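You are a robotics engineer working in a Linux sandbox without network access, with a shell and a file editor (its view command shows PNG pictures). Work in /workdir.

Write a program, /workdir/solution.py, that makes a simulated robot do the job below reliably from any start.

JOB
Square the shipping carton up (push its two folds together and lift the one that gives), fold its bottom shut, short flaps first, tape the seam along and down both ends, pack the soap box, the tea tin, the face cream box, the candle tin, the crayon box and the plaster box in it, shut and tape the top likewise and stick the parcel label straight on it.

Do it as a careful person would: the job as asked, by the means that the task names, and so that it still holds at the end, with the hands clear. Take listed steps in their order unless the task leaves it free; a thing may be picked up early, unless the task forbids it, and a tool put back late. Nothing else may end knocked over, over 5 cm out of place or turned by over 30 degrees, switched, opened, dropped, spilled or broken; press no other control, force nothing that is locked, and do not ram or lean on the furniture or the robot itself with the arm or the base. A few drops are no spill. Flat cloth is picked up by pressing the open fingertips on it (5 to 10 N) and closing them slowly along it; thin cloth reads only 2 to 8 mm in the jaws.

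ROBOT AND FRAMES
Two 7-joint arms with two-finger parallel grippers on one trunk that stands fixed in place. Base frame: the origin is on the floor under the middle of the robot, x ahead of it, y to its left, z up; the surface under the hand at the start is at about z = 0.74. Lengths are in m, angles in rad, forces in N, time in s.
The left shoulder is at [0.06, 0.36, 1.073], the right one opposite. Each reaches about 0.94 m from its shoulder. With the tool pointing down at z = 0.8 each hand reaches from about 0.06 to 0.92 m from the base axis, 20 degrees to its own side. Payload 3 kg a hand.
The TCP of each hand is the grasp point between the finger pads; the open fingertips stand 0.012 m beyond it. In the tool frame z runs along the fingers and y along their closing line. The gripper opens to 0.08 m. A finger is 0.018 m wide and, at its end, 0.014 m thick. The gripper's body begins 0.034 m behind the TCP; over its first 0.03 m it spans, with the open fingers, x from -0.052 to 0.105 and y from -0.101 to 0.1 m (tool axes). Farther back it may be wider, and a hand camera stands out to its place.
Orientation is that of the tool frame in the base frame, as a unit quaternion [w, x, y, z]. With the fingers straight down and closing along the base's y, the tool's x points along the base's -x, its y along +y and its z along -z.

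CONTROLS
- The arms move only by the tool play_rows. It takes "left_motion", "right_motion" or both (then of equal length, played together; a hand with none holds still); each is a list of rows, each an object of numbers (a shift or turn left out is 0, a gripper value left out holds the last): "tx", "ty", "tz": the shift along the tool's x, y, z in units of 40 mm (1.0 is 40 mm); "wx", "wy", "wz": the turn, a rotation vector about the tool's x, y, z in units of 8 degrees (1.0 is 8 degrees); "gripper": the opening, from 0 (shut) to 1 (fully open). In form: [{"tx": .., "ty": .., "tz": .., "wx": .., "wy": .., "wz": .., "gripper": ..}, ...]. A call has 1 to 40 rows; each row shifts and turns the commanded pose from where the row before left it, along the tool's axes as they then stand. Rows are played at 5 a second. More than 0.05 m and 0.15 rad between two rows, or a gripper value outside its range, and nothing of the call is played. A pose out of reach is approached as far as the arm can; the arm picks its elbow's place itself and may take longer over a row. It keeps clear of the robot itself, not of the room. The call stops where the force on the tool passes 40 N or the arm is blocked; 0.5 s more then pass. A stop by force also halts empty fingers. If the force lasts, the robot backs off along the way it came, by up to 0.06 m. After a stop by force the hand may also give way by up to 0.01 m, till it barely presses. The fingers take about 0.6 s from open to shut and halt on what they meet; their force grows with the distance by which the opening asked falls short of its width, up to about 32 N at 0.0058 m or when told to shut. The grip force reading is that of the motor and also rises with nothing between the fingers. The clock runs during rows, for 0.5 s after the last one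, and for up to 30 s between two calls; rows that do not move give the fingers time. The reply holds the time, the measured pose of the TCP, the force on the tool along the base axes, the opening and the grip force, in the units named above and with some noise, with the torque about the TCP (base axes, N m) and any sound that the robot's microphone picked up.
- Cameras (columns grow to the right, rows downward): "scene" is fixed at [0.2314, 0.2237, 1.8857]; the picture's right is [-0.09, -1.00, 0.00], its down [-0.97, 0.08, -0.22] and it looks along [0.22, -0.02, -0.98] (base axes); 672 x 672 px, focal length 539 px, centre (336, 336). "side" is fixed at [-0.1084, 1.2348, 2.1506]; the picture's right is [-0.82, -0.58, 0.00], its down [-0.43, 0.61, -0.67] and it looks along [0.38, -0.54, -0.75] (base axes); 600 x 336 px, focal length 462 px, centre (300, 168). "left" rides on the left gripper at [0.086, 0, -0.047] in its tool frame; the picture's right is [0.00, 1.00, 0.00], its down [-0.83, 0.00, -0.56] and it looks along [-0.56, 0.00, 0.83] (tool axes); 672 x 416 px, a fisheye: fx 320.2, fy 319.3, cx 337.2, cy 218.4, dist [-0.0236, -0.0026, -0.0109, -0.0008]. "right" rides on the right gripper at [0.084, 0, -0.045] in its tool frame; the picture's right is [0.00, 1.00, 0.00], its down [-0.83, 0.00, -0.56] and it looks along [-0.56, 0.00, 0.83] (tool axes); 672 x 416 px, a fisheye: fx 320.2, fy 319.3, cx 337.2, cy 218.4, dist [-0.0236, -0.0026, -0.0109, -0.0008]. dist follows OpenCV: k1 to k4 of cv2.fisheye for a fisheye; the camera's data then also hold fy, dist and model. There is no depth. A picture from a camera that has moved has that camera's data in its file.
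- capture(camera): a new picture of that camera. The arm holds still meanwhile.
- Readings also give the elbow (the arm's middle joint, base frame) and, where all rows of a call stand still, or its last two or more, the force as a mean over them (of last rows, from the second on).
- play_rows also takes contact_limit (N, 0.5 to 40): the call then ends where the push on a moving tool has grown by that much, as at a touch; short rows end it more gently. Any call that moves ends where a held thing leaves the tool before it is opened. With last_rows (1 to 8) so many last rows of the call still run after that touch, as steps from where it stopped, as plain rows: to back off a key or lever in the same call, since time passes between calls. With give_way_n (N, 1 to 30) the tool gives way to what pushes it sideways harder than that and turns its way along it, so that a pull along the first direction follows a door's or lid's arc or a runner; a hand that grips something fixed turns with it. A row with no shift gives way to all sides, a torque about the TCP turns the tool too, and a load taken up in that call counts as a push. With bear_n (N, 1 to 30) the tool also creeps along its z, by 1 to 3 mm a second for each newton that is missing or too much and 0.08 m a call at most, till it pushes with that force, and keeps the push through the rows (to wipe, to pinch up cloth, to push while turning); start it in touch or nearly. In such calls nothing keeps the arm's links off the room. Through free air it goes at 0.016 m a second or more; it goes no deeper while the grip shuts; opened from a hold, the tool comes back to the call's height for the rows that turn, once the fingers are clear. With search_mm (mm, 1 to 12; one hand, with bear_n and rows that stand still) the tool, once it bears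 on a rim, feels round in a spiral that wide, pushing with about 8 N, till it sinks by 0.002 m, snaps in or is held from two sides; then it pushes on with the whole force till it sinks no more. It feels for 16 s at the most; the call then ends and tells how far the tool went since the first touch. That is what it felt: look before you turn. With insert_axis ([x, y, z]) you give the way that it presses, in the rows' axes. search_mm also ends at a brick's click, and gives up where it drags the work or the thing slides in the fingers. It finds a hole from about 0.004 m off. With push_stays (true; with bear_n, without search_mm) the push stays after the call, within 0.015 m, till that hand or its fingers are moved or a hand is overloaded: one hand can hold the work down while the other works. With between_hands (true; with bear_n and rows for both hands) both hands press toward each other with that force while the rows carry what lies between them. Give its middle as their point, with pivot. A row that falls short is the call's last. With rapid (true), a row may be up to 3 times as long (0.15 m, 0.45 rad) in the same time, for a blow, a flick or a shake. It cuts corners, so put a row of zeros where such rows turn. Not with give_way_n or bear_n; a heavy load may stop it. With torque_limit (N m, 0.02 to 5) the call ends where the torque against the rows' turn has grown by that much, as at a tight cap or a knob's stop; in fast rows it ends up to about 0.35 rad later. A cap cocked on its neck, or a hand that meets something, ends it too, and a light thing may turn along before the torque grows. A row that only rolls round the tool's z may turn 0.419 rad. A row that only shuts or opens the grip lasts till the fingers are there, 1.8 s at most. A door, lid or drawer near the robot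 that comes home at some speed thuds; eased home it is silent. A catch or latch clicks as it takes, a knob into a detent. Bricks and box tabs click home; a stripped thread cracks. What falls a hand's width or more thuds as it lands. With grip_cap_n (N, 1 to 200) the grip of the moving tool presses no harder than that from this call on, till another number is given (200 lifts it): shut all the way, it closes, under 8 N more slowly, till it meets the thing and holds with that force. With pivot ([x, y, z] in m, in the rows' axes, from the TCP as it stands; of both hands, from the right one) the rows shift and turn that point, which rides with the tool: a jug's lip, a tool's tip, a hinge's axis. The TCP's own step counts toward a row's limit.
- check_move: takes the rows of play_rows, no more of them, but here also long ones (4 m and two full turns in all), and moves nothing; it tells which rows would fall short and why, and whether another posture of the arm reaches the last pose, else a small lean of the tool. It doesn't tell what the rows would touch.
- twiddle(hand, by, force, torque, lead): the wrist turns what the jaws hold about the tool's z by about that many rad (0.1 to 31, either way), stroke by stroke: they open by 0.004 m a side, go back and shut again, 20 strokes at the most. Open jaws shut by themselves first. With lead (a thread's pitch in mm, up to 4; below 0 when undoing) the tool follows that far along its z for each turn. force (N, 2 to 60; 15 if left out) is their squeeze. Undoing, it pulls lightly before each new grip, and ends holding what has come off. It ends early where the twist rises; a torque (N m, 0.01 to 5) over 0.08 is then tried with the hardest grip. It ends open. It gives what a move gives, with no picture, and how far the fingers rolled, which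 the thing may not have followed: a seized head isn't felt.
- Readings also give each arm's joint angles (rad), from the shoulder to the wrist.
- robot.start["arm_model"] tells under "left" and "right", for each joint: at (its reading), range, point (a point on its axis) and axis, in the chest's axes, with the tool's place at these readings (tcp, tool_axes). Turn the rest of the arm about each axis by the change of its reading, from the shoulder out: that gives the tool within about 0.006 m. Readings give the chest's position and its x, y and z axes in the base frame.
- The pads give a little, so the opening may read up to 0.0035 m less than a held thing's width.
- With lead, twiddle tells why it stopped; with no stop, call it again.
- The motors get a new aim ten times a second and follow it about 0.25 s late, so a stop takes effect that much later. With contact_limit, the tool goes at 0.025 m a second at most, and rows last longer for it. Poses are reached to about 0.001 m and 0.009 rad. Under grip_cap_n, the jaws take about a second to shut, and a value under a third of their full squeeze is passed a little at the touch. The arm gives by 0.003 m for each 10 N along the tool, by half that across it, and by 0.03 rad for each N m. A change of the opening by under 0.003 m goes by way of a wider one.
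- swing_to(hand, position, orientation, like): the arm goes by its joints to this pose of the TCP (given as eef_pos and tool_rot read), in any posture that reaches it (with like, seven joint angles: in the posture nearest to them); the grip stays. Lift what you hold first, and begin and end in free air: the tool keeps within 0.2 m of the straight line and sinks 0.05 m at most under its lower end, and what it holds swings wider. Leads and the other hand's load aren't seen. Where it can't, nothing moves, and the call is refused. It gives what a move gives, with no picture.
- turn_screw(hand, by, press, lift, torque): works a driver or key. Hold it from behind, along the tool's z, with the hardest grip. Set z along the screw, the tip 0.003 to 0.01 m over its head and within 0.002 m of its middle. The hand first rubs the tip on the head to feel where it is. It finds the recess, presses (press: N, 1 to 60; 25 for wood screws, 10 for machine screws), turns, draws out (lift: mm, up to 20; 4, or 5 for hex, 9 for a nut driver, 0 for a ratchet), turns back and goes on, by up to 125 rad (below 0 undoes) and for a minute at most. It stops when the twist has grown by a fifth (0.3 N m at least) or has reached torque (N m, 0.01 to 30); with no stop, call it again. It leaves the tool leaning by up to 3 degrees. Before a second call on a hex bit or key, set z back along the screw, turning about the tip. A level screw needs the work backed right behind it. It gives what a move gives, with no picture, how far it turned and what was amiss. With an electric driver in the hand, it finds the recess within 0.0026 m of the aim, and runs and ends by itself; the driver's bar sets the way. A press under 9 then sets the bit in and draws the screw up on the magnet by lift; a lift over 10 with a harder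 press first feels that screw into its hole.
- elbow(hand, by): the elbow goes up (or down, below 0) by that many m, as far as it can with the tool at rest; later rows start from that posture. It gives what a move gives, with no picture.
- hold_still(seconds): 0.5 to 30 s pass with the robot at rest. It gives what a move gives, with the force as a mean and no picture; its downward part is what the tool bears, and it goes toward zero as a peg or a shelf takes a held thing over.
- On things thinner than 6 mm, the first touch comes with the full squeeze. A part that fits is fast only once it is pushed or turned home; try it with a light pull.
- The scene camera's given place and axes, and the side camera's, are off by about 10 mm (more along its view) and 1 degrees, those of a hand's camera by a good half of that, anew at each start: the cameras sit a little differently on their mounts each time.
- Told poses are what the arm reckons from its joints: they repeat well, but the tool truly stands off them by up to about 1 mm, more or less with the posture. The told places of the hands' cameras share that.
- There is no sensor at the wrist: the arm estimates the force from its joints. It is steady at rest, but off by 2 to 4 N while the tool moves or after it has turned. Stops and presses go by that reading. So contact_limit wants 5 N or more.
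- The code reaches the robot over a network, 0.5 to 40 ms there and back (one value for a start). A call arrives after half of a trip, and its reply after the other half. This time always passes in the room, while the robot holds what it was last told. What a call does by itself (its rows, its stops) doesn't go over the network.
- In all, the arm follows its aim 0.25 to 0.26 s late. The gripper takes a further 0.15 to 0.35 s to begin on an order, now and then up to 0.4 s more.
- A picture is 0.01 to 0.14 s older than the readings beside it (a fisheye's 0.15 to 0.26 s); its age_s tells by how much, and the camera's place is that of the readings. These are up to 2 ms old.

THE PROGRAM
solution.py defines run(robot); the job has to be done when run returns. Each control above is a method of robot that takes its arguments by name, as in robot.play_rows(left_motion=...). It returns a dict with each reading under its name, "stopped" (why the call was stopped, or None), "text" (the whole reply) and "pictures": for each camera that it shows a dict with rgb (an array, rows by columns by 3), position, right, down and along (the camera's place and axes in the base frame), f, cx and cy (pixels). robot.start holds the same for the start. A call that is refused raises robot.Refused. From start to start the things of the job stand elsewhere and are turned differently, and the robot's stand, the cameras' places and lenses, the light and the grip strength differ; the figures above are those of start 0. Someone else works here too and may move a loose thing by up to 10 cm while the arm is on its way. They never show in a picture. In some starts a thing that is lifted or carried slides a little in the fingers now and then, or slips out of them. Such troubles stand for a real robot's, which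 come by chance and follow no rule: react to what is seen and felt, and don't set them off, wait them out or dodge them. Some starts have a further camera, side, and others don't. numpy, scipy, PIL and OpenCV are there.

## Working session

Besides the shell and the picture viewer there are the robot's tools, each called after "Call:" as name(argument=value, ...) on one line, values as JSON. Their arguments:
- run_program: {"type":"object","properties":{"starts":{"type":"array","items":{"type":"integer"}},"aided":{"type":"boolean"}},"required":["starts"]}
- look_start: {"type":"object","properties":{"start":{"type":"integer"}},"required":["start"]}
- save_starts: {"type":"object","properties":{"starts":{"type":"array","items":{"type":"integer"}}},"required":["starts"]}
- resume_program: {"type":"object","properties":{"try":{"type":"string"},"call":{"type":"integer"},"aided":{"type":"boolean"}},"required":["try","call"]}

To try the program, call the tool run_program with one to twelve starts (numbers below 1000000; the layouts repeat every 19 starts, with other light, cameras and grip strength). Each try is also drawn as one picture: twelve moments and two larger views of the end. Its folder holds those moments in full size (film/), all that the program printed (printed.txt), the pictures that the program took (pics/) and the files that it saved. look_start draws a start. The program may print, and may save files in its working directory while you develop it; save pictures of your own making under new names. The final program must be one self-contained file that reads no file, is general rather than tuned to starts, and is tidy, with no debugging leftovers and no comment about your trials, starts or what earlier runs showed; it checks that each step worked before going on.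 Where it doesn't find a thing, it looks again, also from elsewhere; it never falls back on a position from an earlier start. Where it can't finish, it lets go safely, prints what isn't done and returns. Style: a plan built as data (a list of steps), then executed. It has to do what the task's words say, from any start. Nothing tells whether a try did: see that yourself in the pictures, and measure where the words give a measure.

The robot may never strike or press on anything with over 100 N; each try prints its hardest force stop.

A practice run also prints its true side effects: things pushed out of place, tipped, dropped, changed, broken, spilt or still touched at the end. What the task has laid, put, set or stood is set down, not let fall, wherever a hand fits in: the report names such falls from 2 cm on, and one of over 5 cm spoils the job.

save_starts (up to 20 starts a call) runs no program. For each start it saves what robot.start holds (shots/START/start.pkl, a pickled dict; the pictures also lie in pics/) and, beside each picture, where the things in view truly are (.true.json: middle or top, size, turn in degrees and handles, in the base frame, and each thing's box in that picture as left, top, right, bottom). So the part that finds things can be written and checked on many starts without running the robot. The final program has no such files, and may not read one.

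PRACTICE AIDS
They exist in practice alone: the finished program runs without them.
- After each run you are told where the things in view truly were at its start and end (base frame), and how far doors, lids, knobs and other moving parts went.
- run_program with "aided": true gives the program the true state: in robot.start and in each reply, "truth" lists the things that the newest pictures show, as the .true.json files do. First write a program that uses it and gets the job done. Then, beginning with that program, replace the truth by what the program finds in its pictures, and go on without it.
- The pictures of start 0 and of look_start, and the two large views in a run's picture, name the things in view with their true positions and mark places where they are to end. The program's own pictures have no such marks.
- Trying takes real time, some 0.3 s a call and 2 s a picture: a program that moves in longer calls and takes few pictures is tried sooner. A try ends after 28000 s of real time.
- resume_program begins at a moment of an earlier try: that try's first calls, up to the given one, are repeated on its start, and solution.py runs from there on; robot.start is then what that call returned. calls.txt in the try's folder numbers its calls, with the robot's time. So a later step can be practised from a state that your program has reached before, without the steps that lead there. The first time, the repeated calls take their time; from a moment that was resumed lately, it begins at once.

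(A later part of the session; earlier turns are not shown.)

View /workdir/pics/m.png

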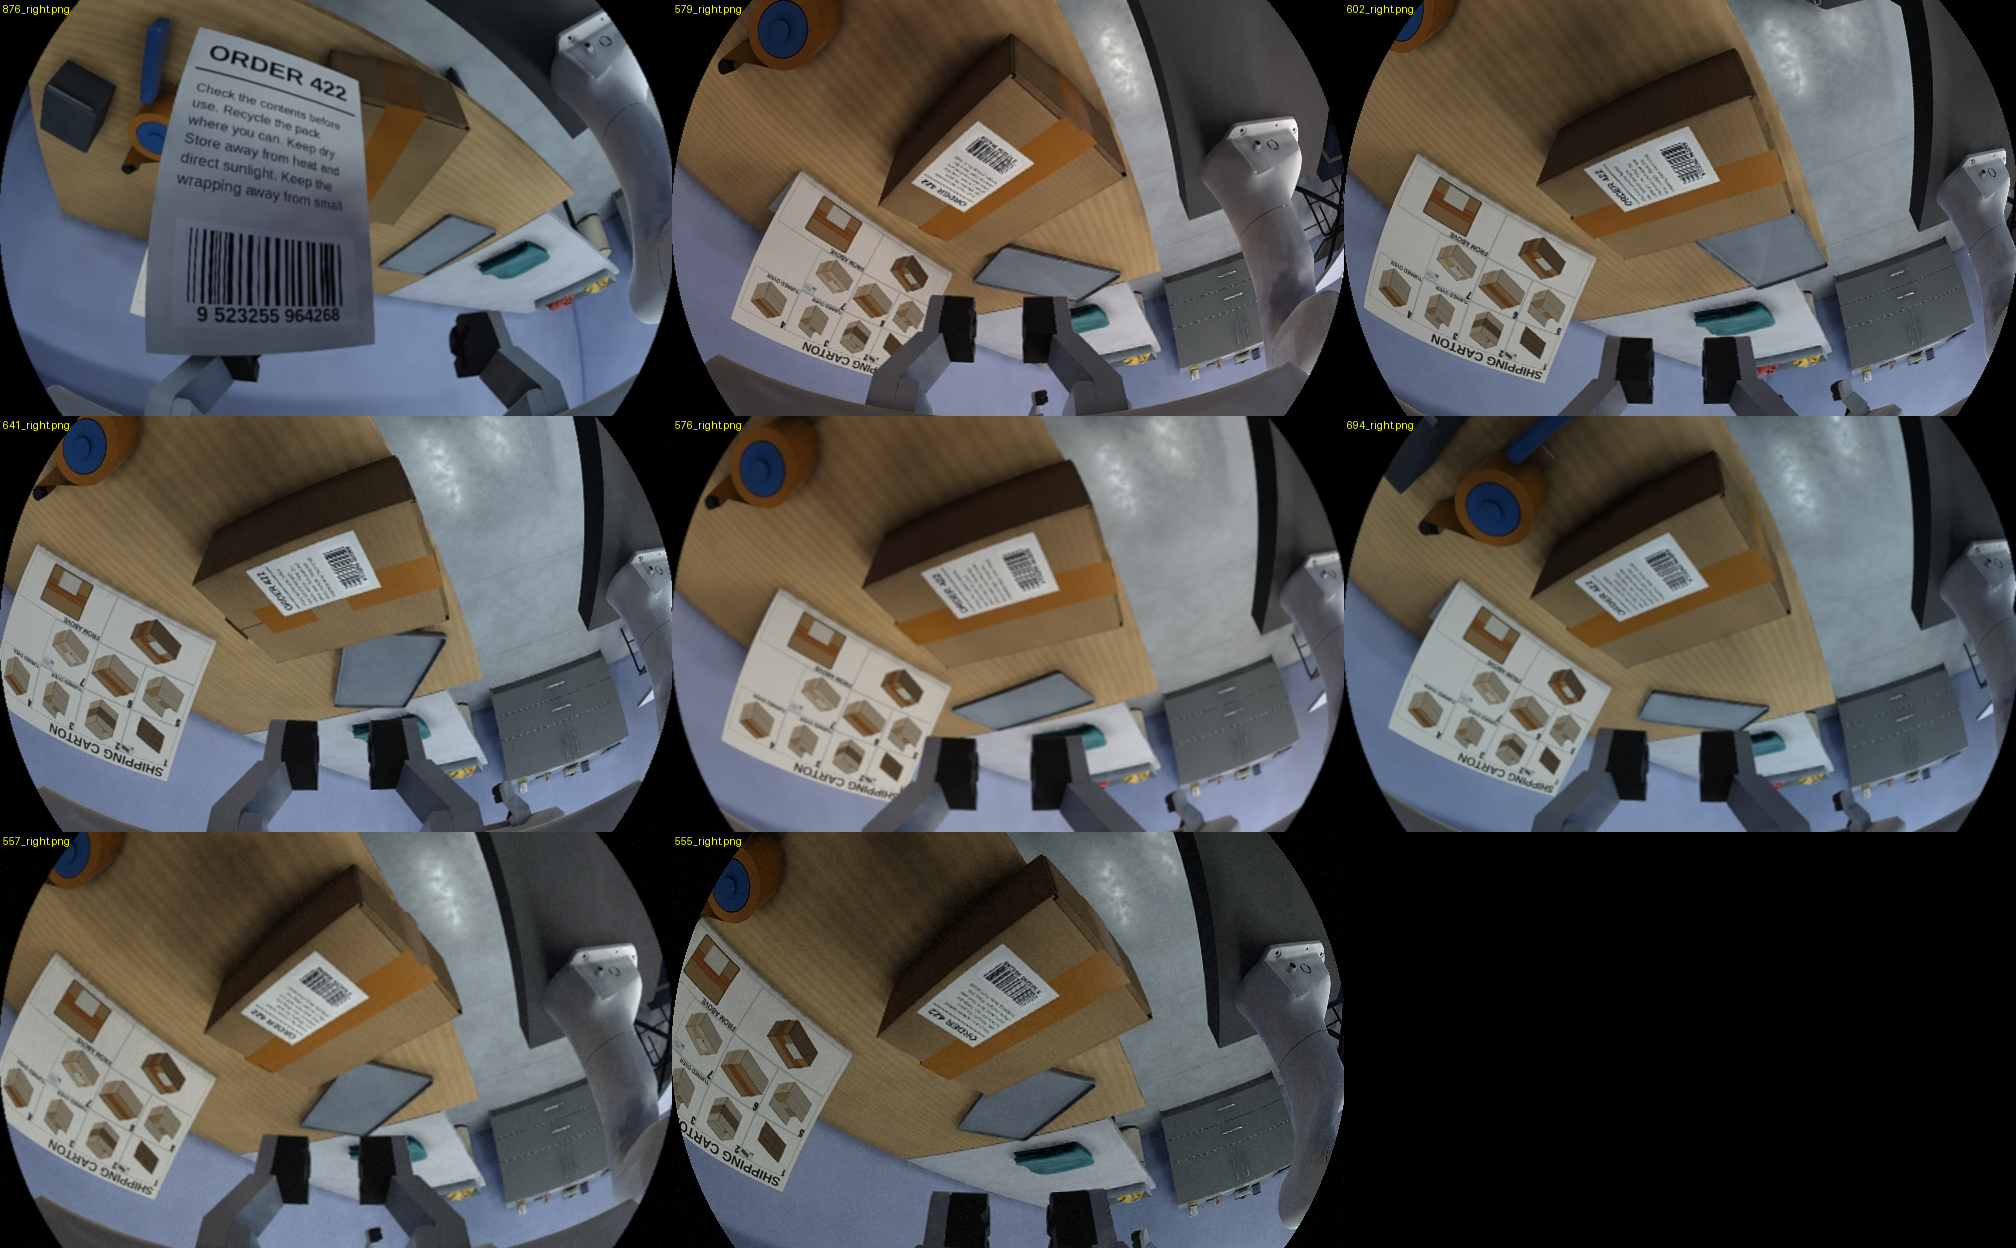

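```bash
cd /workdir; sed -n 1,140p src/b_arm.py | head -5; grep -n "def \|^class " src/b_arm.py; ls runs/078_start1010/pics | grep png | tr '\n' ' '; cat dev/res; cat dev/wrap.py dev/aid.py dev/exe.py
```

```text
# ---------------------------------------------------------------------------- motion

TIP, FINGER_WIDTH, FINGER, OPEN = 0.012, 0.018, 0.014, 0.08
13:def other(hand):
17:def own_side(hand):
21:def beads(a, b, radius):
27:def placed(frame, balls):
31:def clearances(balls, boxes):
35:def clearance(balls, boxes):
39:def spacing(one, two):
44:def hand_balls(opening=OPEN):
52:def steps(start, path, speed=TOP_SPEED, spin=TOP_SPIN):
58:def row_count(a, b, speed, spin):
63:def by_hand(*paths):
68:def in_step(*series):
74:class Arm:
90:    def __init__(self, hand, model, chest):
101:    def frames(self, joints):
111:    def balls(self, joints, carried=NO_BALLS):
118:    def span(self, tool):
122:    def margin(self, joints):
125:    def follow(self, joints, path):
146:    def postures(self, tool):
180:class Rig:
183:    def __init__(self, robot):
193:    def tool(self, hand):
197:    def joints(self, hand):
200:    def force(self, hand):
203:    def opening(self, hand):
206:    def boxes(self, but=()):
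209:    def carried(self, hand):
212:    def body(self, hand, joints=None):
215:    def note(self, reply):
221:    def wait(self, seconds=0.5):
224:    def jaws(self, hand, opening):
228:    def play(self, poses, jaws=None, **options):
251:    def halt(self, hands):
260:    def go(self, left=None, right=None, speed=TOP_SPEED, spin=TOP_SPIN, jaws=None, **options):
271:    def rise(self, *hands, by=0.06, **options):
274:    def retreat(self, **paths):
279:    def bear(self, hand, onto, force):
289:    def reach(self, left=None, right=None, jaws=None):
295:        def off():
311:    def ways(self, paths):
324:    def travel(self, ways, jaws):
347:    def swing(self, hand, posture, splits=2):
370:    def strain(self, hand, trail, miss):
379:    def effort(self, hand, path):
387:    def easiest(self, hand, paths, costs=None):
398:    def crowding(self, hand, trail, alone, every=1, room=0.025):
407:        def shortfall(gaps):
414:    def jostling(self, hand, work, other_work):
425:    def way(self, hand, path, alone, other_work):
446:    def ways_by_rows(self, hand, work, alone):
457:    def ways_by_swings(self, hand, work, alone):
484:    def routes(start, goal):
000_left.png 000_right.png 000_scene.png 000_side.png 003_left.png 004_right.png 008_left.png 009_right.png 012_left.png 013_right.png 017_left.png 018_right.png 021_left.png 022_right.png 026_left.png 027_right.png 035_left.png 036_right.png 061_left.png 062_right.png 074_left.png 075_right.png 086_left.png 087_right.png 099_left.png 100_right.png 118_right.png 121_right.png 163_right.png 166_left.png 167_right.png 170_left.png 171_right.png 186_left.png 187_right.png 200_left.png 201_right.png 211_left.png 212_right.png 223_left.png 224_right.png 232_left.png 233_right.png 236_left.png 241_left.png 247_right.png 259_left.png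 263_left.png 268_left.png 273_right.png 286_left.png 289_left.png 294_left.png 299_left.png 300_right.png 303_left.png 306_left.png 307_right.png 310_left.png 311_right.png 314_left.png 315_right.png 318_left.png 319_right.png 323_left.png 324_right.png 327_left.png 330_left.png 335_left.png 341_right.png 353_left.png 356_left.png 362_left.png 367_right.png 375_left.png 378_left.png 383_left.png 389_right.png 401_left.png 404_left.png 410_left.png 415_right.png 423_left.png 432_left.png 433_right.png 443_left.png 444_right.png 452_left.png 453_right.png 470_right.png 473_right.png 511_right.png 514_left.png 515_right.png 518_left.png 519_right.png 524_left.png 525_right.png 542_right.png 545_right.png 579_right.png 582_left.png 583_right.png 587_left.png 588_right.png 591_right.png 600_left.png 607_left.png 637_left.png 638_right.png 640_left.png 641_right.png #!/bin/bash
# res "run:first:last run:first:last ..." [extra parts] -> solution.py for resume_program
cd /workdir; spec=$1; shift
python3 - <<P
import pickle, zlib, base64, glob
all = []
for s in "$spec".split():
    d, k, last = s.split(':'); d = d.replace('_', '_start') if 'start' not in d else d
    e = pickle.load(open(f'runs/{d}/states.pkl', 'rb'))[int(k)]; all.append((*e, int(last))); print(d, 'call', e[1])
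open('/tmp/resume.py', 'w').write(f"RESUME = {base64.b64encode(zlib.compress(pickle.dumps(all)))!r}\n")
P
./build dev/wrap.py dev/aid.py dev/exe.py /tmp/resume.py "$@"


# ============================================================ dev only
import builtins, pickle, time, traceback, base64, zlib
np.set_printoptions(suppress=True, linewidth=200, precision=4)
def print(*a, **k):
    with open('log.txt', 'a') as f: builtins.print(*a, file=f, **k)
def xyyaw(f): return f"({f[0,3]:.3f},{f[1,3]:.3f},{yaw_of(f):.0f})"
class Spy:
    """logs every call"""
    def __init__(self, robot, n=0):
        self._r, self.start, self.Refused = robot, robot.start, robot.Refused
        self.truth = {e['name']: e for e in robot.start.get('truth') or []}; self.last = robot.start; self.n = n; self.shots = 0; self.was = {}; self.known = {}
    def state(self, r):
        T = {n.replace('shipping carton', 'C'): e for n, e in self.truth.items()}; new = {}
        for n, e in sorted(T.items()):
            if 'now' in e and n not in ('C back wall', 'C right wall'): new[''.join(w[0] for w in n.split()[1:])] = (vec(e['now']), 1.5)
        if 'C' in T: new['C'] = (vec(*vec(*T['C']['centre']) * 1000, T['C']['yaw'], T['C']['tilt']), 1.5)
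        for n, e in T.items():
            if n[0] != 'C' and 'centre' in e:
                p = vec(*e.get('handles', [e['centre']])[0]); held = False
                for h in HANDS:
                    w, x, y, z = r[h + '_tool_rot']; R = Rotation.from_quat([x, y, z, w]).inv(); d = R.apply(p - r[h + '_eef_pos'])
                    if norm(d) < .075 and r[h + '_gripper_force'] > 12: new[n[:6] + '@' + h[0]] = (np.r_[d * 1000, R.apply(vec(*e['centre']) - r[h + '_eef_pos'])[1:] * 1000 if 'gun' in n else []], 2.5); held = True
                if not held: new[n[:6]] = (vec(*p * 1000, e['yaw'], e['tilt']), 2.5)
        out = []
        for k, (v, tol) in new.items():
            if k not in self.was and '@' not in k and k != 'C': self.was[k] = v
            elif k not in self.was or np.abs(self.was[k] - v).max() > tol: self.was[k] = v; out.append(k.replace(' ', '') + '=' + ','.join(f'{x:.0f}' for x in v))
        return ' '.join(out)
    def __getattr__(self, name):
        def call(**kw):
            r = getattr(self._r, name)(**kw); self.n += 1
            if r.get('truth'): self.truth = {e['name']: e for e in r['truth']}
            self.known.update(self.truth)
            if name == 'capture': self.shots += 1; return r
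            self.last = r
            hs = [h for h in HANDS if h + '_motion' in kw or kw.get('hand') == h] or HANDS
            rows = max([len(v) for k, v in kw.items() if k.endswith('_motion')] or [0])
            f = lambda v, n: ','.join(f'{x:.{n}f}' for x in v)
            print(f"  #{self.n} {name[:4]}{rows or ''} t={r['t']:.1f}", *[f"{h[0].upper()}({f(r[h + '_eef_pos'], 3)}) F({f(r[h + '_force'], 0)}) o{r[h + '_opening'] * 1000:.1f}{' M%.1f' % r[h + '_torque'][1] if .02 < r[h + '_opening'] < .029 else ''}" for h in hs], '|', self.state(r),
                  *[l for l in r['text'].split('\n') if l.startswith('heard')], ('STOP ' + r['stopped'][:110]) if r['stopped'] else '')
            return r
        return call
def room_from(table, tray, leaflet, gun, label):
    return {"table": [Box(table, (0, 0.6, -0.1), (0.8, -TABLE_WIDTH, 0))], **furniture(table), "tray": tray_boxes(tray), "leaflet": leaflet_boxes(leaflet), "gun": gun_boxes(gun), "feeder": feeder_boxes(label)}

# ---- truth in place of sight
SPY = None; JOB = None; SHOTS = []; USE = globals().get('USE', ())
def body_points(wall, ang):
    """name -> (centre, pivot) in the frame with the bottom's rim up"""
    c = Carton(pose(), 90 - wall, [ang.get(n + ' bottom flap', 0) for n in ('left', 'right', 'front', 'back')], [ang.get(n + ' top flap', 0) for n in ('left', 'right', 'front', 'back')])
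    names = [f'{s} {p}' for s in ('left', 'right', 'front', 'back') for p in ('wall', 'bottom flap', 'top flap')]
    return c, {n: (apply(f, (0, 0, l / 2)), f[:3, 3]) for n, (f, h, l) in zip(names, c.panels())}
ANG = {}
def true_carton(truth, guess=None, raw=False):
    T = {(n[16:] or 'front wall'): e for n, e in truth.items() if n.startswith('shipping carton') and 'inside' not in n}
    for n, e in T.items():
        if 'now' in e: ANG['wall' if 'wall' in n else n] = 180 - e['now'] if n == 'back wall' else e['now']
    c, P = body_points(ANG.get('wall', 90), ANG); a, b = [], []
    for n, e in T.items():
        a.append(P[n][0]); b.append(e['centre'])
        if 'flap' in n: a.append(P[n][1]); b.append(e['pivot'])
    a, b = np.array(a), np.array(b); R, rms = Rotation.align_vectors(b - b.mean(0), a - a.mean(0))
    c = c._replace(frame=pose(b.mean(0) - R.apply(a.mean(0)), R.as_matrix()))
    if c.frame[2, 2] < -.7 and not raw:
        c = Carton(c.frame @ shift(z=-HEIGHT) @ turn(Y, 180), -c.skew, [c.lower[k] for k in (1, 0, 2, 3)], [c.upper[k] for k in (1, 0, 2, 3)])
    return c
def true_flat(T):
    c = T.get('shipping carton inside')
    if 'shipping carton' in T: C = vec(*T['shipping carton']['centre'][:2]); yaw = T['shipping carton']['yaw']
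    elif c: yaw = c['yaw']; C = vec(*c['top'][:2]) + vec(-sin(yaw), cos(yaw)) * 0.0445
    else:
        k = true_carton(T); yaw = yaw_of(k.frame); C = apply(list(k.panels())[6][0], (0, 0, HEIGHT / 2))[:2]
    if 'shipping carton back wall' in T:
        e = vec(*T['shipping carton back wall']['pivot'][:2]) - C; yaw = math.degrees(math.atan2(e[1], e[0]))
    return level(*C, TABLE, yaw)
def true_gun(T):
    e = T['blue tape gun']; return level(*e['handles'][0][:2], GUN_HEIGHT, e['yaw'])
def true_label(T):
    e = T['parcel label']; return level(*e['centre'], wrap(e['yaw'] + 90, 180))
def true_items(T):
    return {i: level(*T[i.name]['centre'][:2], T[i.name]['foot_top_z'][0], T[i.name]['yaw']) for i in ITEMS if i.name in T}
def show_carton(c): return f"{xyyaw(c.frame if abs(c.frame[2, 0]) < .7 else c.frame @ turn(Z, -90))} sk {c.skew:.0f} {np.int32(np.round(c.upper))}"
def record(kind, views, *args):
    SHOTS.append(dict(kind=kind, step=STEP, views=[(v.hand, v.number, v.frame, v.balls) for v in views], wood=JOB.eyes.wood, args=[tuple(a) if isinstance(a, tuple) else a for a in args], truth=dict(SPY.truth), ang=dict(ANG)))
    pickle.dump(SHOTS, open('shots.pkl', 'wb'))
_view_init = View.__init__
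def _init(self, picture, hand, balls):
    _view_init(self, picture, hand, balls); self.number, self.balls = SPY.shots if SPY else 0, balls
View.__init__ = _init
REAL = {n: globals().get(n) for n in ('find_carton', 'find_flat', 'find_gun', 'find_label', 'find_item', 'handle_share', 'untaped', 'share_inside', 'fit_item')}
def find_carton(views, guess, *more):
    seen = REAL['find_carton'](views, guess, *more)
    try:
        c = true_carton(SPY.truth)
        if np.trace(c.frame[:3, :2].T @ guess.frame[:3, :2]) < 0: c = Carton(c.frame @ turn(Z, 180), c.skew, *[[a[k] for k in (1, 0, 3, 2)] for a in c[2:4]])
    except Exception: c = None
    record('carton', views, guess, c or seen or guess, *more)
    if seen is None: print('CARTON NOT SEEN; guess', show_carton(guess), 'truth', c and show_carton(c))
    else: print('CARTON', show_carton(seen), 'moved', (apart(seen.frame, guess.frame) * vec(1000, 1)).round(), *(['err', ((seen.frame - c.frame)[:2, 3] * 1000).round(), round(apart(seen.frame, c.frame)[1]), round(seen.skew - c.skew), round(np.abs(np.subtract(seen.upper, c.upper)).max())] if c else []))
    return seen
def compare(kind, true, views, *a, **k):
    try: f = true(SPY.truth)
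    except Exception: f = None
    seen = REAL['find_' + kind](*a, views, **k); record(kind, views, k, *a)
    print(kind.upper(), *[i.name[:4] for i in a], seen is not None and xyyaw(seen), *([] if f is None else ['truth', xyyaw(f)] if seen is None else ['err', ((seen - f)[:2, 3] * 1000).round(), round(wrap(yaw_of(seen) - yaw_of(f), 90))])); return seen
def find_flat(views, yaws=(-75, 105), **k): return compare('flat', true_flat, views, yaws=yaws, **k)
def find_gun(views, **k): return compare('gun', true_gun, views, **k)
def find_label(views, z=FEEDER_TOP, raised=0.0, **k):
    r = compare('label', true_label, views, z=z, raised=raised, **k)
    return JOB.label_place() if raised and globals().get('BLIND_LABEL') else r
def find_item(items, views, **k):
    seen = REAL['find_item'](items, views, **k); record('item', views, k, items[0]); e = SPY.truth.get(items[0].name)
    print('ITEM', items[0].name[:4], seen is not None and xyyaw(seen.place), *([seen.size] if seen and len(items) > 1 else []), *([] if e is None else ['truth', e['centre']] if seen is None else ['err', ((seen.place[:3, 3] + seen.size[2] / 2 * Z - e['centre']) * 1000).round(), round(wrap(yaw_of(seen.place) - e['yaw'], 90)) * (seen.shape != 'tin')])); return seen
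def untaped(views, c):
    r = REAL['untaped'](views, c); record('tape', views, c); e = LENGTH / 2 + CARD
    f = lambda L: ''.join(str(int(np.clip(10 * tape_contrast(views, c, *s), 0, 9))) for s in L)
    print('TAPE', r, f([(-e, z, -X) for z in sweep(-.08, -.005, .005)]), f([(x, CARD / 2, Z) for x in sweep(-.11, .11, .02)]), f([(e, z, X) for z in sweep(-.005, -.08, .005)])); return r
def share_inside(item, views, c):
    r = REAL['share_inside'](item, views, c); record('inside', views, item, c); print(f'INSIDE {r:.2f}'); return r
def fit_item(item, views, place, reach=0.01, *a):
    r = REAL['fit_item'](item, views, place, reach, *a)
    if reach > .01: record('fingers', views, item, place); print(f'FINGERS {apart(r[0].place, place)[0] * 1000:.0f} q{r[1]:.2f}')
    return r
_way = Rig.way
def _logged_way(self, hand, *a):
    w = _way(self, hand, *a)
    if w.strain > .08 or w.swings: print(f'WAY {hand} {w.strain:.2f} swings {len(w.swings)}', *([w.trail[0].round(1), w.trail[-1].round(1)] if w.swings else []))
    return w
Rig.way = _logged_way
def true_fallen(T):
    e = T['blue tape gun']; h, c = vec(*e['handles'][0]), vec(*e['centre']); best = []
    R0 = Rotation.align_vectors([c - h], [(.0935, .0175, 0)])[0]
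    corners = np.array(list(itertools.product((-.06, .247), (-.045, .08), (-.029, .029))))
    for a in np.arange(0, 360, .5):
        f = pose(h, (Rotation.from_rotvec(unit(c - h) * math.radians(a)) * R0).as_matrix())
        best.append((abs(math.degrees(math.acos(np.clip(f[2, 2], -1, 1))) - e['tilt']) + abs(wrap(yaw_of(f) - e['yaw'])) + 200 * abs(apply(f, corners)[:, 2].max() - e['foot_top_z'][1]), a, f))
    return min(best)[2]
#END
REAL['fallen'] = find_fallen_gun
def find_fallen_gun(space, **k):
    g = REAL['fallen'](space, **k); record('fallen', space.views, JOB.table, [(b.frame, b.half) for b in JOB.rig.boxes(but=("gun", "items", "rack", "shelf", "stand"))], SPY.known.get('blue tape gun'))
    try: f = true_fallen(SPY.known); d = inv(f) @ g; print('FALLEN', xyyaw(f), f[2].round(2), 'err', (d[:3, 3] * 1000).round(), Rotation.from_matrix(d[:3, :3]).as_rotvec(True).round(), gun_likeness(space, g[None]).round(2))
    except Exception: print('FALLEN', g is not None and (xyyaw(g), g[2].round(2)))
    return g

def state_of(job):
    d = {k: tuple(v) if isinstance(v, Carton) else v for k, v in vars(job).items() if k not in ('rig', 'eyes', 'put_down', 'otherwise')}
    d['items'] = {n: i.place for n, i in job.items.items()}
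    return dict(job=d, aim=job.rig.aim, load=job.rig.load, joints={h: job.rig.joints(h) for h in HANDS}, opening={h: job.rig.opening(h) for h in HANDS}, room={n: [(b.frame, b.half, isinstance(b, Drum)) for b in bs] for n, bs in job.rig.room.items()}, eyes={k: v for k, v in vars(job.eyes).items() if k in ('mounts', 'wood')}, ang=ANG)
def restore(job, s):
    vars(job).update(s['job']); job.tries = Counter(); job.items = {i.name: i._replace(place=job.items[i.name]) for i in ITEMS if i.name in job.items}; job.carton = job.carton and Carton(*job.carton); job.rig.aim, job.rig.load = s['aim'], s['load']
    job.rig.room = {n: [(Drum if d else Box)(f, -h, h) for f, h, d in bs] for n, bs in s['room'].items()}; vars(job.eyes).update(s['eyes']); ANG.update(s['ang'])
    if len(job.rig.load['right']): job.put_down['right'] = job.lower_gun if not job.rig.room['gun'] else lambda: 0
def run(robot):
    global SPY, JOB
    SPY = Spy(robot); JOB = job = Job(SPY); states = {}; first = 0
    if 'RESUME' in globals():
        first, SPY.n, s, globals()['LAST'] = min(pickle.loads(zlib.decompress(base64.b64decode(RESUME))), key=lambda e: sum(norm(pickle.loads(e[2])['joints'][h] - job.rig.joints(h)) for h in HANDS)); restore(job, pickle.loads(s))
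    def wrapped(k, step):
        def action(job, *a):
            global STEP; STEP = k
            states.setdefault(k, (k, SPY.n, pickle.dumps(state_of(job)))); pickle.dump(states, open('states.pkl', 'wb'))
            print(f'== {k} {step.title} (call {SPY.n}, cpu {time.process_time():.0f}, {time.strftime("%H:%M")})')
            try: step.action(job, *a)
            except (Trouble, robot.Refused) as e:
                where = '>'.join(f'{f.name}:{f.lineno}' for f in traceback.extract_tb(e.__traceback__)[1:3]); print('TROUBLE', where); builtins.print(f'trouble {k} #{SPY.n} {where} {str(e)[:70]}')
                SPY.capture(camera='scene'); raise
        return step._replace(action=action)
    try: left = execute(job, [wrapped(*ks) for ks in enumerate(PLAN)][:globals().get('LAST', 99) + 1], first)
    except Exception: print(traceback.format_exc()); builtins.print('CRASH', traceback.format_exc()[-300:]); return
    builtins.print('flaws', job.flaws, 'left', len(left))
```

View /workdir/runs/078_start1010/film.png

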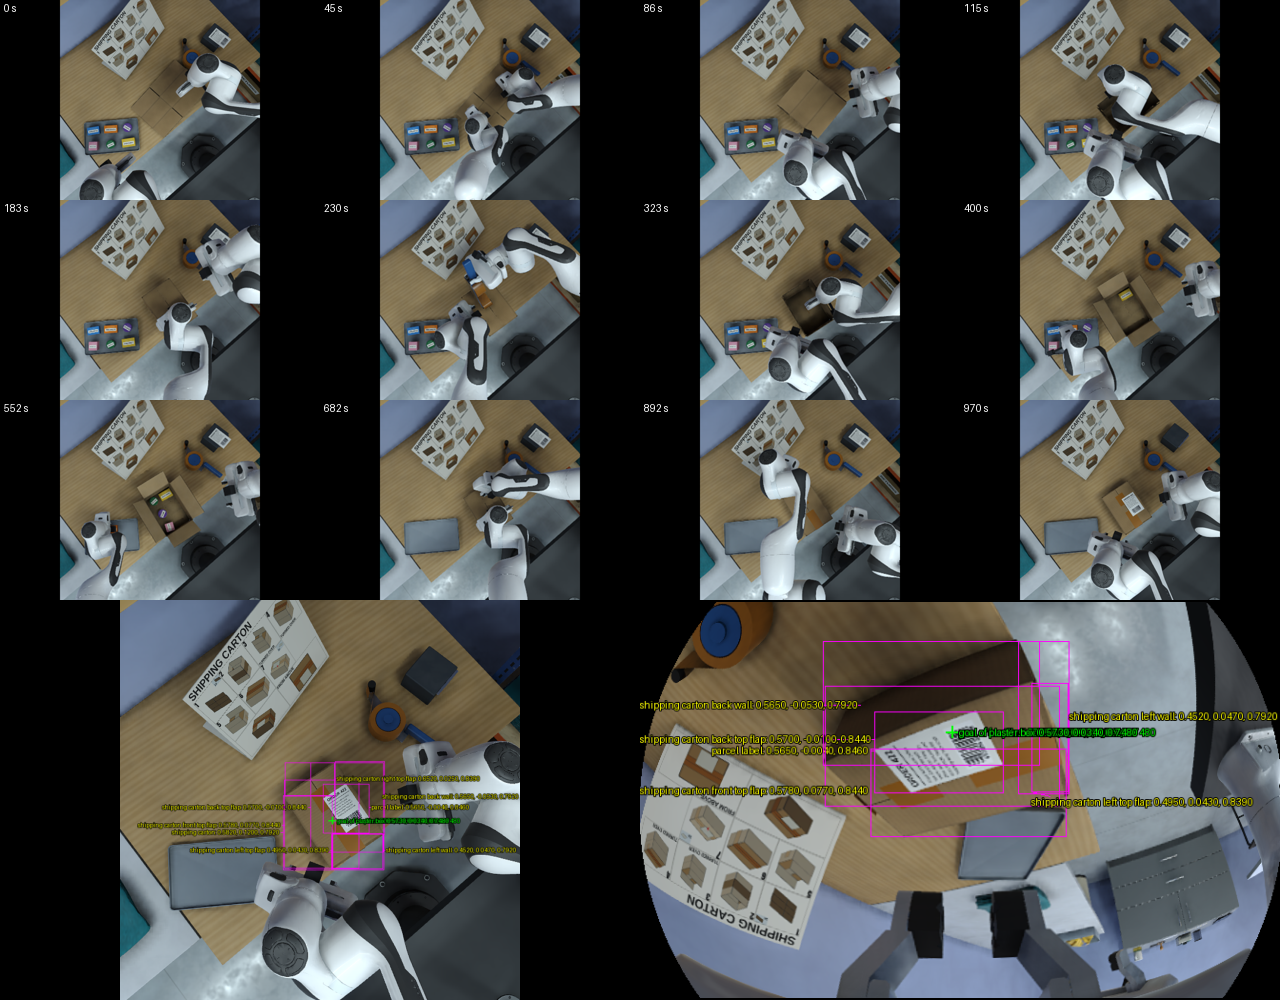

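```bash
cd /workdir; grep -H "^TAPE" runs/0[5-7]*/log.txt | sed 's/runs\///; s/\/log.txt:TAPE//' | awk '{print}' | tail -90
```

```text
053_start2 ['seam', 'far end'] 0000133333333333 777777721100 7650000000000000
053_start2 ['seam'] 0000023333333333 788777731100 7666555100000000
053_start4 ['seam', 'near end', 'far end'] 0000000000000000 320000000000 0111015555444410
054_start2 [] 0000244445445555 999999999999 8888888887610000
055_start4 [] 0000024444444444 999999999999 4888777740000000
056_start8 [] 0001122222233446 999999999999 4867877777770000
058_start5 ['near end'] 0000000000000000 099999999999 9887788888840000
063_start38 [] 0000158988999999 888989988889 8977787877730000
063_start38 [] 0000113333445567 988899988887 9997877888988967
063_start39 [] 0001578888899999 999999999999 8877877787740000
063_start39 [] 1111112223333445 999999999988 9887787878988877
063_start40 [] 0000024444444444 999999999999 0688887887877200
063_start41 [] 0000233334444444 999999999999 8977778877860000
063_start41 [] 4443433444444455 999999999988 7897888778889997
064_start42 [] 0000133333233333 999999999999 8888888877861000
064_start42 [] 3333333333433444 999999999889 9888877778888886
064_start43 [] 0000023223333433 999999999999 9988878877760000
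064_start43 [] 4434333333343444 999999999999 4898867788888877
064_start45 [] 0000023344445556 889989999988 8877788877720000
064_start45 [] 1111111111222223 888889989988 8887877688888786
068_start50 [] 0000122233333344 999999999999 8987888888710000
068_start51 [] 0000234444444456 999999999998 7888877777730000
069_start55 [] 0001344444444544 999999999999 9888878877730000
069_start55 [] 4444434434444444 999999999989 9888778788888888
069_start65 [] 0000122333444455 899899999989 8778787877730000
069_start65 [] 1111111222223333 999999999988 7888778878888878
069_start66 [] 0000155676677788 989898999999 8888778888861000
069_start66 [] 1101122232334444 898989999898 9888888878898877
069_start67 [] 0000333444444455 999999999999 8889888888710000
069_start67 [] 2222223333333444 898999999888 9987787878878877
070_start54 [] 0000599999999999 988888999888 8787778887860000
070_start54 [] 1111223444455567 888888888878 5987778787889766
070_start55 [] 0000034434444444 999999999999 9888888777850000
070_start68 [] 0001333334444444 999999999999 8887877888610000
070_start69 [] 0000133333333444 999999999999 9888888878861000
070_start69 [] 4444433444444444 999999999998 9988777788888887
070_start70 [] 0000013333333334 999999999999 0998888788773000
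070_start70 [] 8888655555555555 999999999989 7887777778888777
070_start71 [] 0000023332343344 999999999999 9887888887860000
070_start71 [] 3344433333343344 999999999998 8877877778888877
070_start72 [] 0000146777778889 888888899988 9888888877761000
070_start72 [] 0000001112122233 888889988889 6988888788888887
071_start55 [] 0000233444444444 999999999999 9888888878610000
071_start55 [] 3333333334444455 999999999989 9877777778888877
071_start58 [] 0000389999999999 999999999999 8888878777740000
071_start58 [] 3333222223334445 999999988888 9987687878788878
071_start59 [] 0000244444444444 999999999999 7877787777750000
071_start59 [] 7777544444444455 999999999889 8888877789889888
071_start60 [] 0000023333333333 999999999998 5887877778740000
071_start60 [] 3333333334444444 999999999987 8888878789887888
071_start64 [] 0000134555666667 998889999998 8877787787860000
071_start64 [] 1111101112222233 988999999988 8888788888888887
071_start67 [] 0000123344444455 999999999999 8888898888620000
071_start67 [] 2222222333333344 989999999888 9887788889888787
072_start56 [] 0000158898999999 988889998888 6887778788884000
072_start56 [] 4543222222233334 888989888878 5888788878788889
072_start57 [] 0000279999999999 999999999999 9878887887761000
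072_start57 [] 0111123333444556 989999999887 9988888788898777
072_start59 [] 0000244444444454 999999999999 8878787778600000
072_start59 [] 7787654455455555 999999999889 9888887799999888
072_start60 [] 0000123334433344 999999999998 9877777787740000
072_start60 [] 3334333334444444 999999999887 8877787779999988
072_start63 [] 0000244555566677 888899998888 8787878888840000
072_start63 [] 0111111222233334 888888888777 9887788778888787
076_start71 [] 0000022223333434 999999999999 9888878888871000
```

```bash
cd /workdir; python3 - <<'P'
import cv2, numpy as np
P='runs/078_start1010/pics/'
def crop(n,x0,y0,x1,y1): 
    im=cv2.imread(P+n)[y0:y1,x0:x1]; im=(255*(im/255.)**0.7).astype(np.uint8)
    return cv2.resize(im,(900,900),interpolation=cv2.INTER_CUBIC)
a=crop('518_left.png',160,30,470,340); b=crop('587_left.png',160,30,470,340)
cv2.imwrite('pics/m.png',np.hstack([a,b]))
P
```

```text
(no output)
```

View /workdir/pics/m.png

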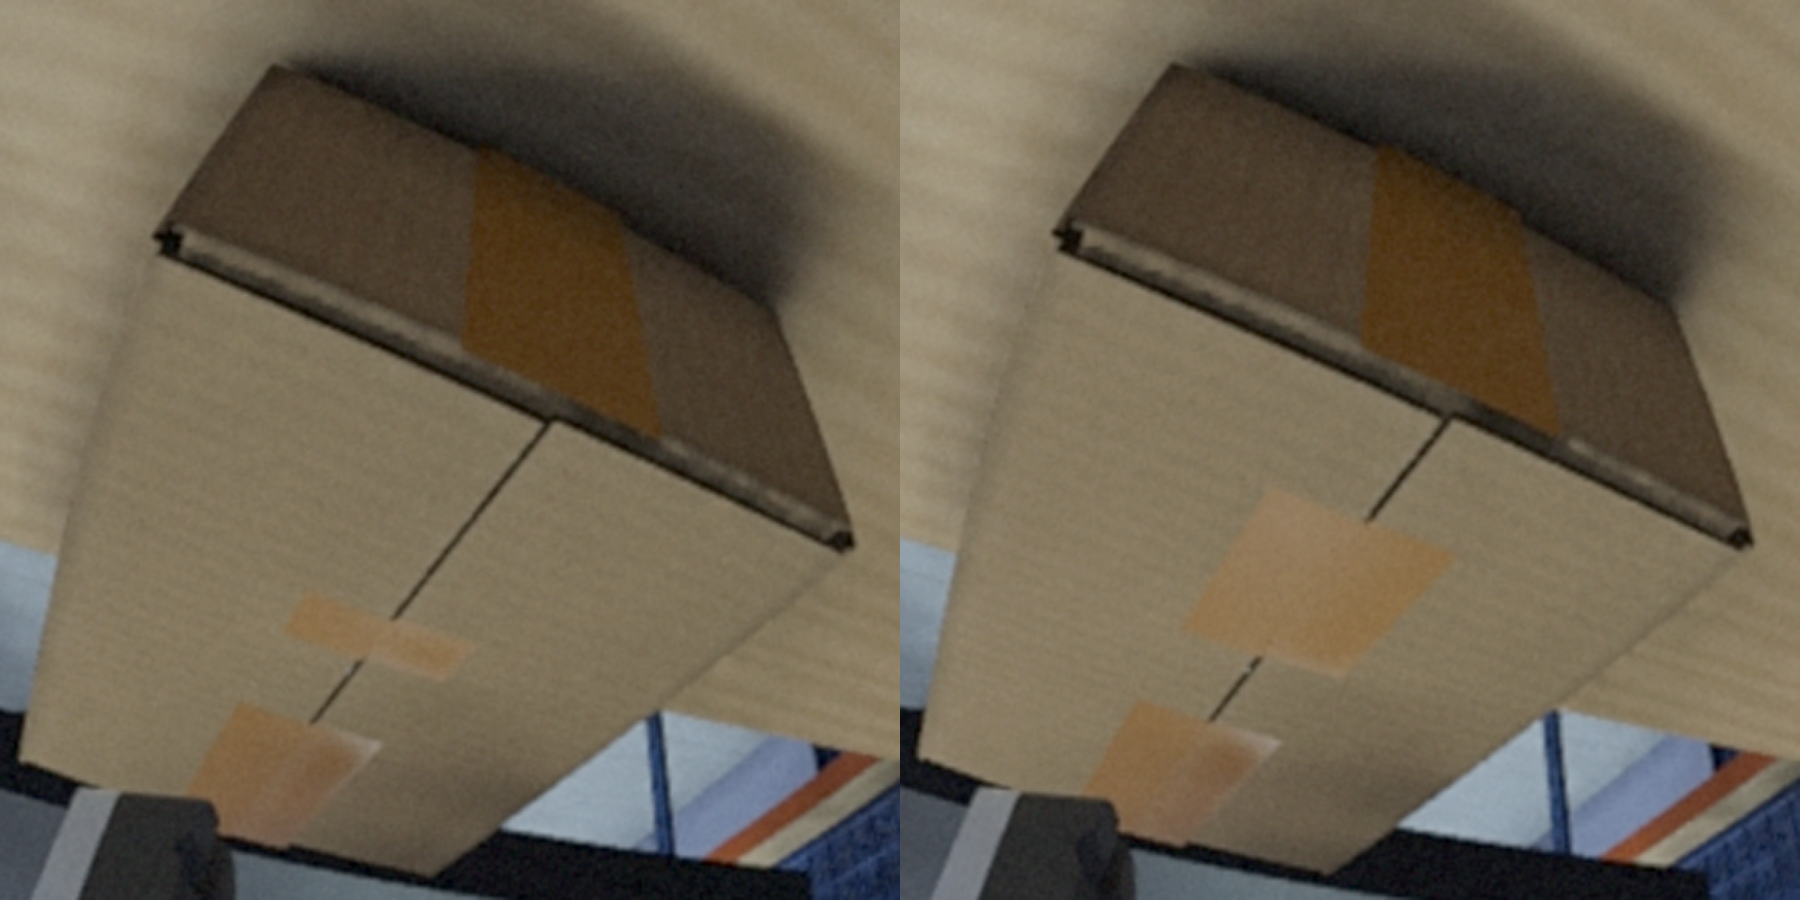

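```bash
cd /workdir; sed -n 180,368p src/b_arm.py; cat dev/lg
```

```text
class Rig:
    """Moves the hands through poses given in the base frame."""

    def __init__(self, robot):
        self.robot, self.reply = robot, robot.start
        self.arms = {h: Arm(h, robot.start["arm_model"][h], robot.start["chest position"]) for h in HANDS}
        self.aim = {hand: self.tool(hand) for hand in HANDS}
        self.load = {hand: NO_BALLS for hand in HANDS}
        self.room = furniture(shift(0.2, 0.69, TABLE))  # at its tightest, till it has been seen
        self.heard = []
        self.most_strain = 0.6  # where the room leaves no way so easy, the margins are narrowed
        self.jolted = set()  # hands whose aim is unsure, since they were stopped under a push

    def tool(self, hand):
        w, x, y, z = self.reply[hand + "_tool_rot"]
        return pose(self.reply[hand + "_eef_pos"], Rotation.from_quat([x, y, z, w]).as_matrix())

    def joints(self, hand):
        return np.array([self.reply[hand + "_joint angles"]])

    def force(self, hand):
        return vec(*self.reply[hand + "_force"])

    def opening(self, hand):
        return self.reply[hand + "_opening"]

    def boxes(self, but=()):
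        return [box for name, boxes in self.room.items() if name not in but for box in boxes]

    def carried(self, hand):
        return np.concatenate([hand_balls(self.opening(hand)), self.load[hand]])

    def body(self, hand, joints=None):
        return self.arms[hand].balls(self.joints(hand) if joints is None else joints, self.carried(hand))

    def note(self, reply):
        self.reply = reply
        for text in reply["text"].splitlines():
            if text.startswith("heard:"):
                self.heard += text[6:].replace(",", " ").split()

    def wait(self, seconds=0.5):
        self.note(self.robot.hold_still(seconds=seconds))

    def jaws(self, hand, opening):
        self.note(self.robot.play_rows(**{hand + "_motion": [{"gripper": min(opening / OPEN, 1)}]}))
        return self.opening(hand)

    def play(self, poses, jaws=None, **options):
        """Plays a row for each pose.  False if it ended at a touch that was asked for."""
        count = max(map(len, poses.values()))
        for first in range(0, count, 40):
            motions = {}
            for hand, path in poses.items():
                rows = motions[hand + "_motion"] = []
                for k in range(first, min(first + 40, count)):
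                    goal = path[min(k, len(path) - 1)]
                    step, self.aim[hand] = inv(self.aim[hand]) @ goal, goal
                    values = np.r_[step[:3, 3] / 0.04, Rotation.from_matrix(step[:3, :3]).as_rotvec(True) / 8]
                    rows.append(dict(zip(("tx", "ty", "tz", "wx", "wy", "wz"), values.tolist())))
                    if jaws and hand in jaws:
                        rows[-1]["gripper"] = min(jaws[hand] / OPEN, 1)
            self.note(self.robot.play_rows(**motions, **options))
            stop = self.reply["stopped"]
            if stop or any(apart(self.tool(hand), self.aim[hand])[0] > 0.025 for hand in poses):
                self.halt(poses)
                if "contact_limit" in options:
                    return False
                raise Trouble(stop) if stop else FellShort("an arm fell short")
        return True

    def halt(self, hands):
        """These hands stay where they got to.  A lost load also stops the other one, which takes up its aim again."""
        idle = {hand: [self.aim[hand]] for hand in HANDS
                if hand not in hands and "left the tool" in (self.reply["stopped"] or "")}
        self.aim.update({hand: self.tool(hand) for hand in (*hands, *idle)})
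        self.jolted.update(hands)
        if idle:
            self.play(idle)

    def go(self, left=None, right=None, speed=TOP_SPEED, spin=TOP_SPIN, jaws=None, **options):
        """Moves straight from pose to pose; two hands keep in step."""
        paths = by_hand(left, right)
        poses = {hand: [self.aim[hand]] for hand in paths}
        for k in range(max(map(len, paths.values()))):
            legs = {hand: (poses[hand][-1], path[min(k, len(path) - 1)]) for hand, path in paths.items()}
            count = max(row_count(a, b, speed, spin) for a, b in legs.values())
            for hand, (a, b) in legs.items():
                poses[hand] += [between(a, b, (n + 1) / count) for n in range(count)]
        return self.play({hand: path[1:] for hand, path in poses.items()}, jaws, **options)

    def rise(self, *hands, by=0.06, **options):
        self.go(**{hand: shift(z=by) @ self.aim[hand] for hand in hands}, **options)

    def retreat(self, **paths):
        """Backs off along a path, as far as the arm can follow it."""
        with suppress(FellShort):
            self.go(**paths)

    def bear(self, hand, onto, force):
        """Lowers the hand onto a level face, till it presses with about this force."""
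        self.go(**{hand: lifted(onto, 0.004)}, speed=0.08)
        wanted = self.force(hand)[2] + force
        self.go(**{hand: lifted(onto, -0.002)}, speed=0.015, contact_limit=JOLT)
        for _ in range(5):
            missing = wanted - self.force(hand)[2]
            if missing > 2:
                self.rise(hand, by=-min(GIVE * missing, 0.004), speed=0.012, contact_limit=JOLT)

    def reach(self, left=None, right=None, jaws=None):
        """Brings the hands through free air to where their paths begin, in postures that suit the paths."""
        paths = by_hand(left, right)
        unsure = {hand for hand in self.jolted & set(paths) if not len(self.load[hand])}
        self.jolted -= unsure

        def off():
            return [hand for hand, path in paths.items()
                    if apart(self.tool(hand), path[0])[0] > (0.002 if hand in unsure else 0.006)]

        for _ in range(3):
            with suppress(FellShort):
                self.travel(self.ways(paths), jaws)
            for _ in range(2):
                if off():
                    self.wait()
            if not off():
                return
            self.aim.update({hand: self.tool(hand) for hand in off()})
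            unsure.clear()
        raise FellShort("an arm does not get to its work")

    def ways(self, paths):
        """A way for each hand; the first is planned anew if it leaves the second no room."""
        ways = {}
        for hand in [*paths, *paths][:2 * len(paths) - 1]:
            if hand not in ways or ways[other(hand)].strain > 0.1:
                work = ways[other(hand)].work if ways else None if len(paths) == 2 else self.joints(other(hand))
                ways[hand] = self.way(hand, paths[hand], len(paths) == 1, work)
        for hand, way in ways.items():
            if way.strain > self.most_strain:
                self.most_strain = min(self.most_strain + 0.2, 1)
                raise Trouble(f"the {hand} arm finds no clear way")
        return ways

    def travel(self, ways, jaws):
        """Both hands go together if they keep clear of each other so, else one after the other."""
        groups = [tuple(ways)]
        if len(ways) == 2:
            one, two = (self.body(hand, ways[hand].trail) for hand in HANDS)
            together = spacing(*in_step(one, two))
            if together.min() < min(0.03, *together[[0, -1]]) - 0.005 or any(way.swings for way in ways.values()):
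                left_first = min(spacing(one, two[0]).min(), spacing(one[-1], two).min())
                right_first = min(spacing(one[0], two).min(), spacing(one, two[-1]).min())
                groups = [("left",), ("right",)][::1 if left_first > right_first else -1]
                if max(left_first, right_first) < min(0.005, *together[[0, -1]]) - 0.002:
                    for hand, in groups:
                        self.travel(self.ways({hand: ways[hand].path}), jaws)
                    return
        for group in groups:
            if any(ways[hand].before for hand in group):
                self.play({hand: ways[hand].before for hand in group}, jaws)
            for hand in group:
                for posture in ways[hand].swings:
                    self.swing(hand, posture)
                if ways[hand].after:
                    self.play({hand: ways[hand].after}, jaws)

    def swing(self, hand, posture, splits=2):
        """Goes to a posture by the joints; in parts, and at last by rows, where a swing is refused.

        A swing that bulges far is split as well, since the robot would take another way than the one foreseen.
        """
        tools = self.arms[hand].frames(np.linspace(self.joints(hand)[0], posture, 7))[:, 7]
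        track, (x, y, z, w) = tools[:, :3, 3], Rotation.from_matrix(tools[-1, :3, :3]).as_quat().tolist()
        chord = np.linspace(track[0], track[-1], len(track))
        if not splits or norm(track - chord, axis=1).max() < 0.14 and chord[:, 2].min() - track[:, 2].min() < 0.03:
            with suppress(self.robot.Refused):
                self.note(self.robot.swing_to(hand=hand, position=track[-1].tolist(), orientation=[w, x, y, z],
                                              like=posture.tolist()))
                self.aim[hand], stop = tools[-1], self.reply["stopped"]
                if not stop:
                    return
                self.halt([hand])
                raise Trouble(stop)
        if splits:
            self.swing(hand, (self.joints(hand)[0] + posture) / 2, splits - 1)
            self.swing(hand, posture, splits - 1)
        else:
            self.go(**{hand: tools[1:]})
#!/bin/bash
# lg run_glob first last : compact log of steps
for d in /workdir/runs/$1*; do echo "--- $(basename $d)"; awk -v a=${2:-0} -v b=${3:-99} '/^== /{k=$2} k>=a&&k<=b' $d/log.txt | grep -v '^ *[~^]*$' | grep -v "${4:-hold t=}" | sed -e 's/\([^0-9]\)0\.\([0-9]\)/\1.\2/g; s/ bw=[0-9]*//; s/ rw=[0-9]*//; s/, /,/g; s/ (the readings.*//; s/  */ /g' | cut -c1-200; done
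```

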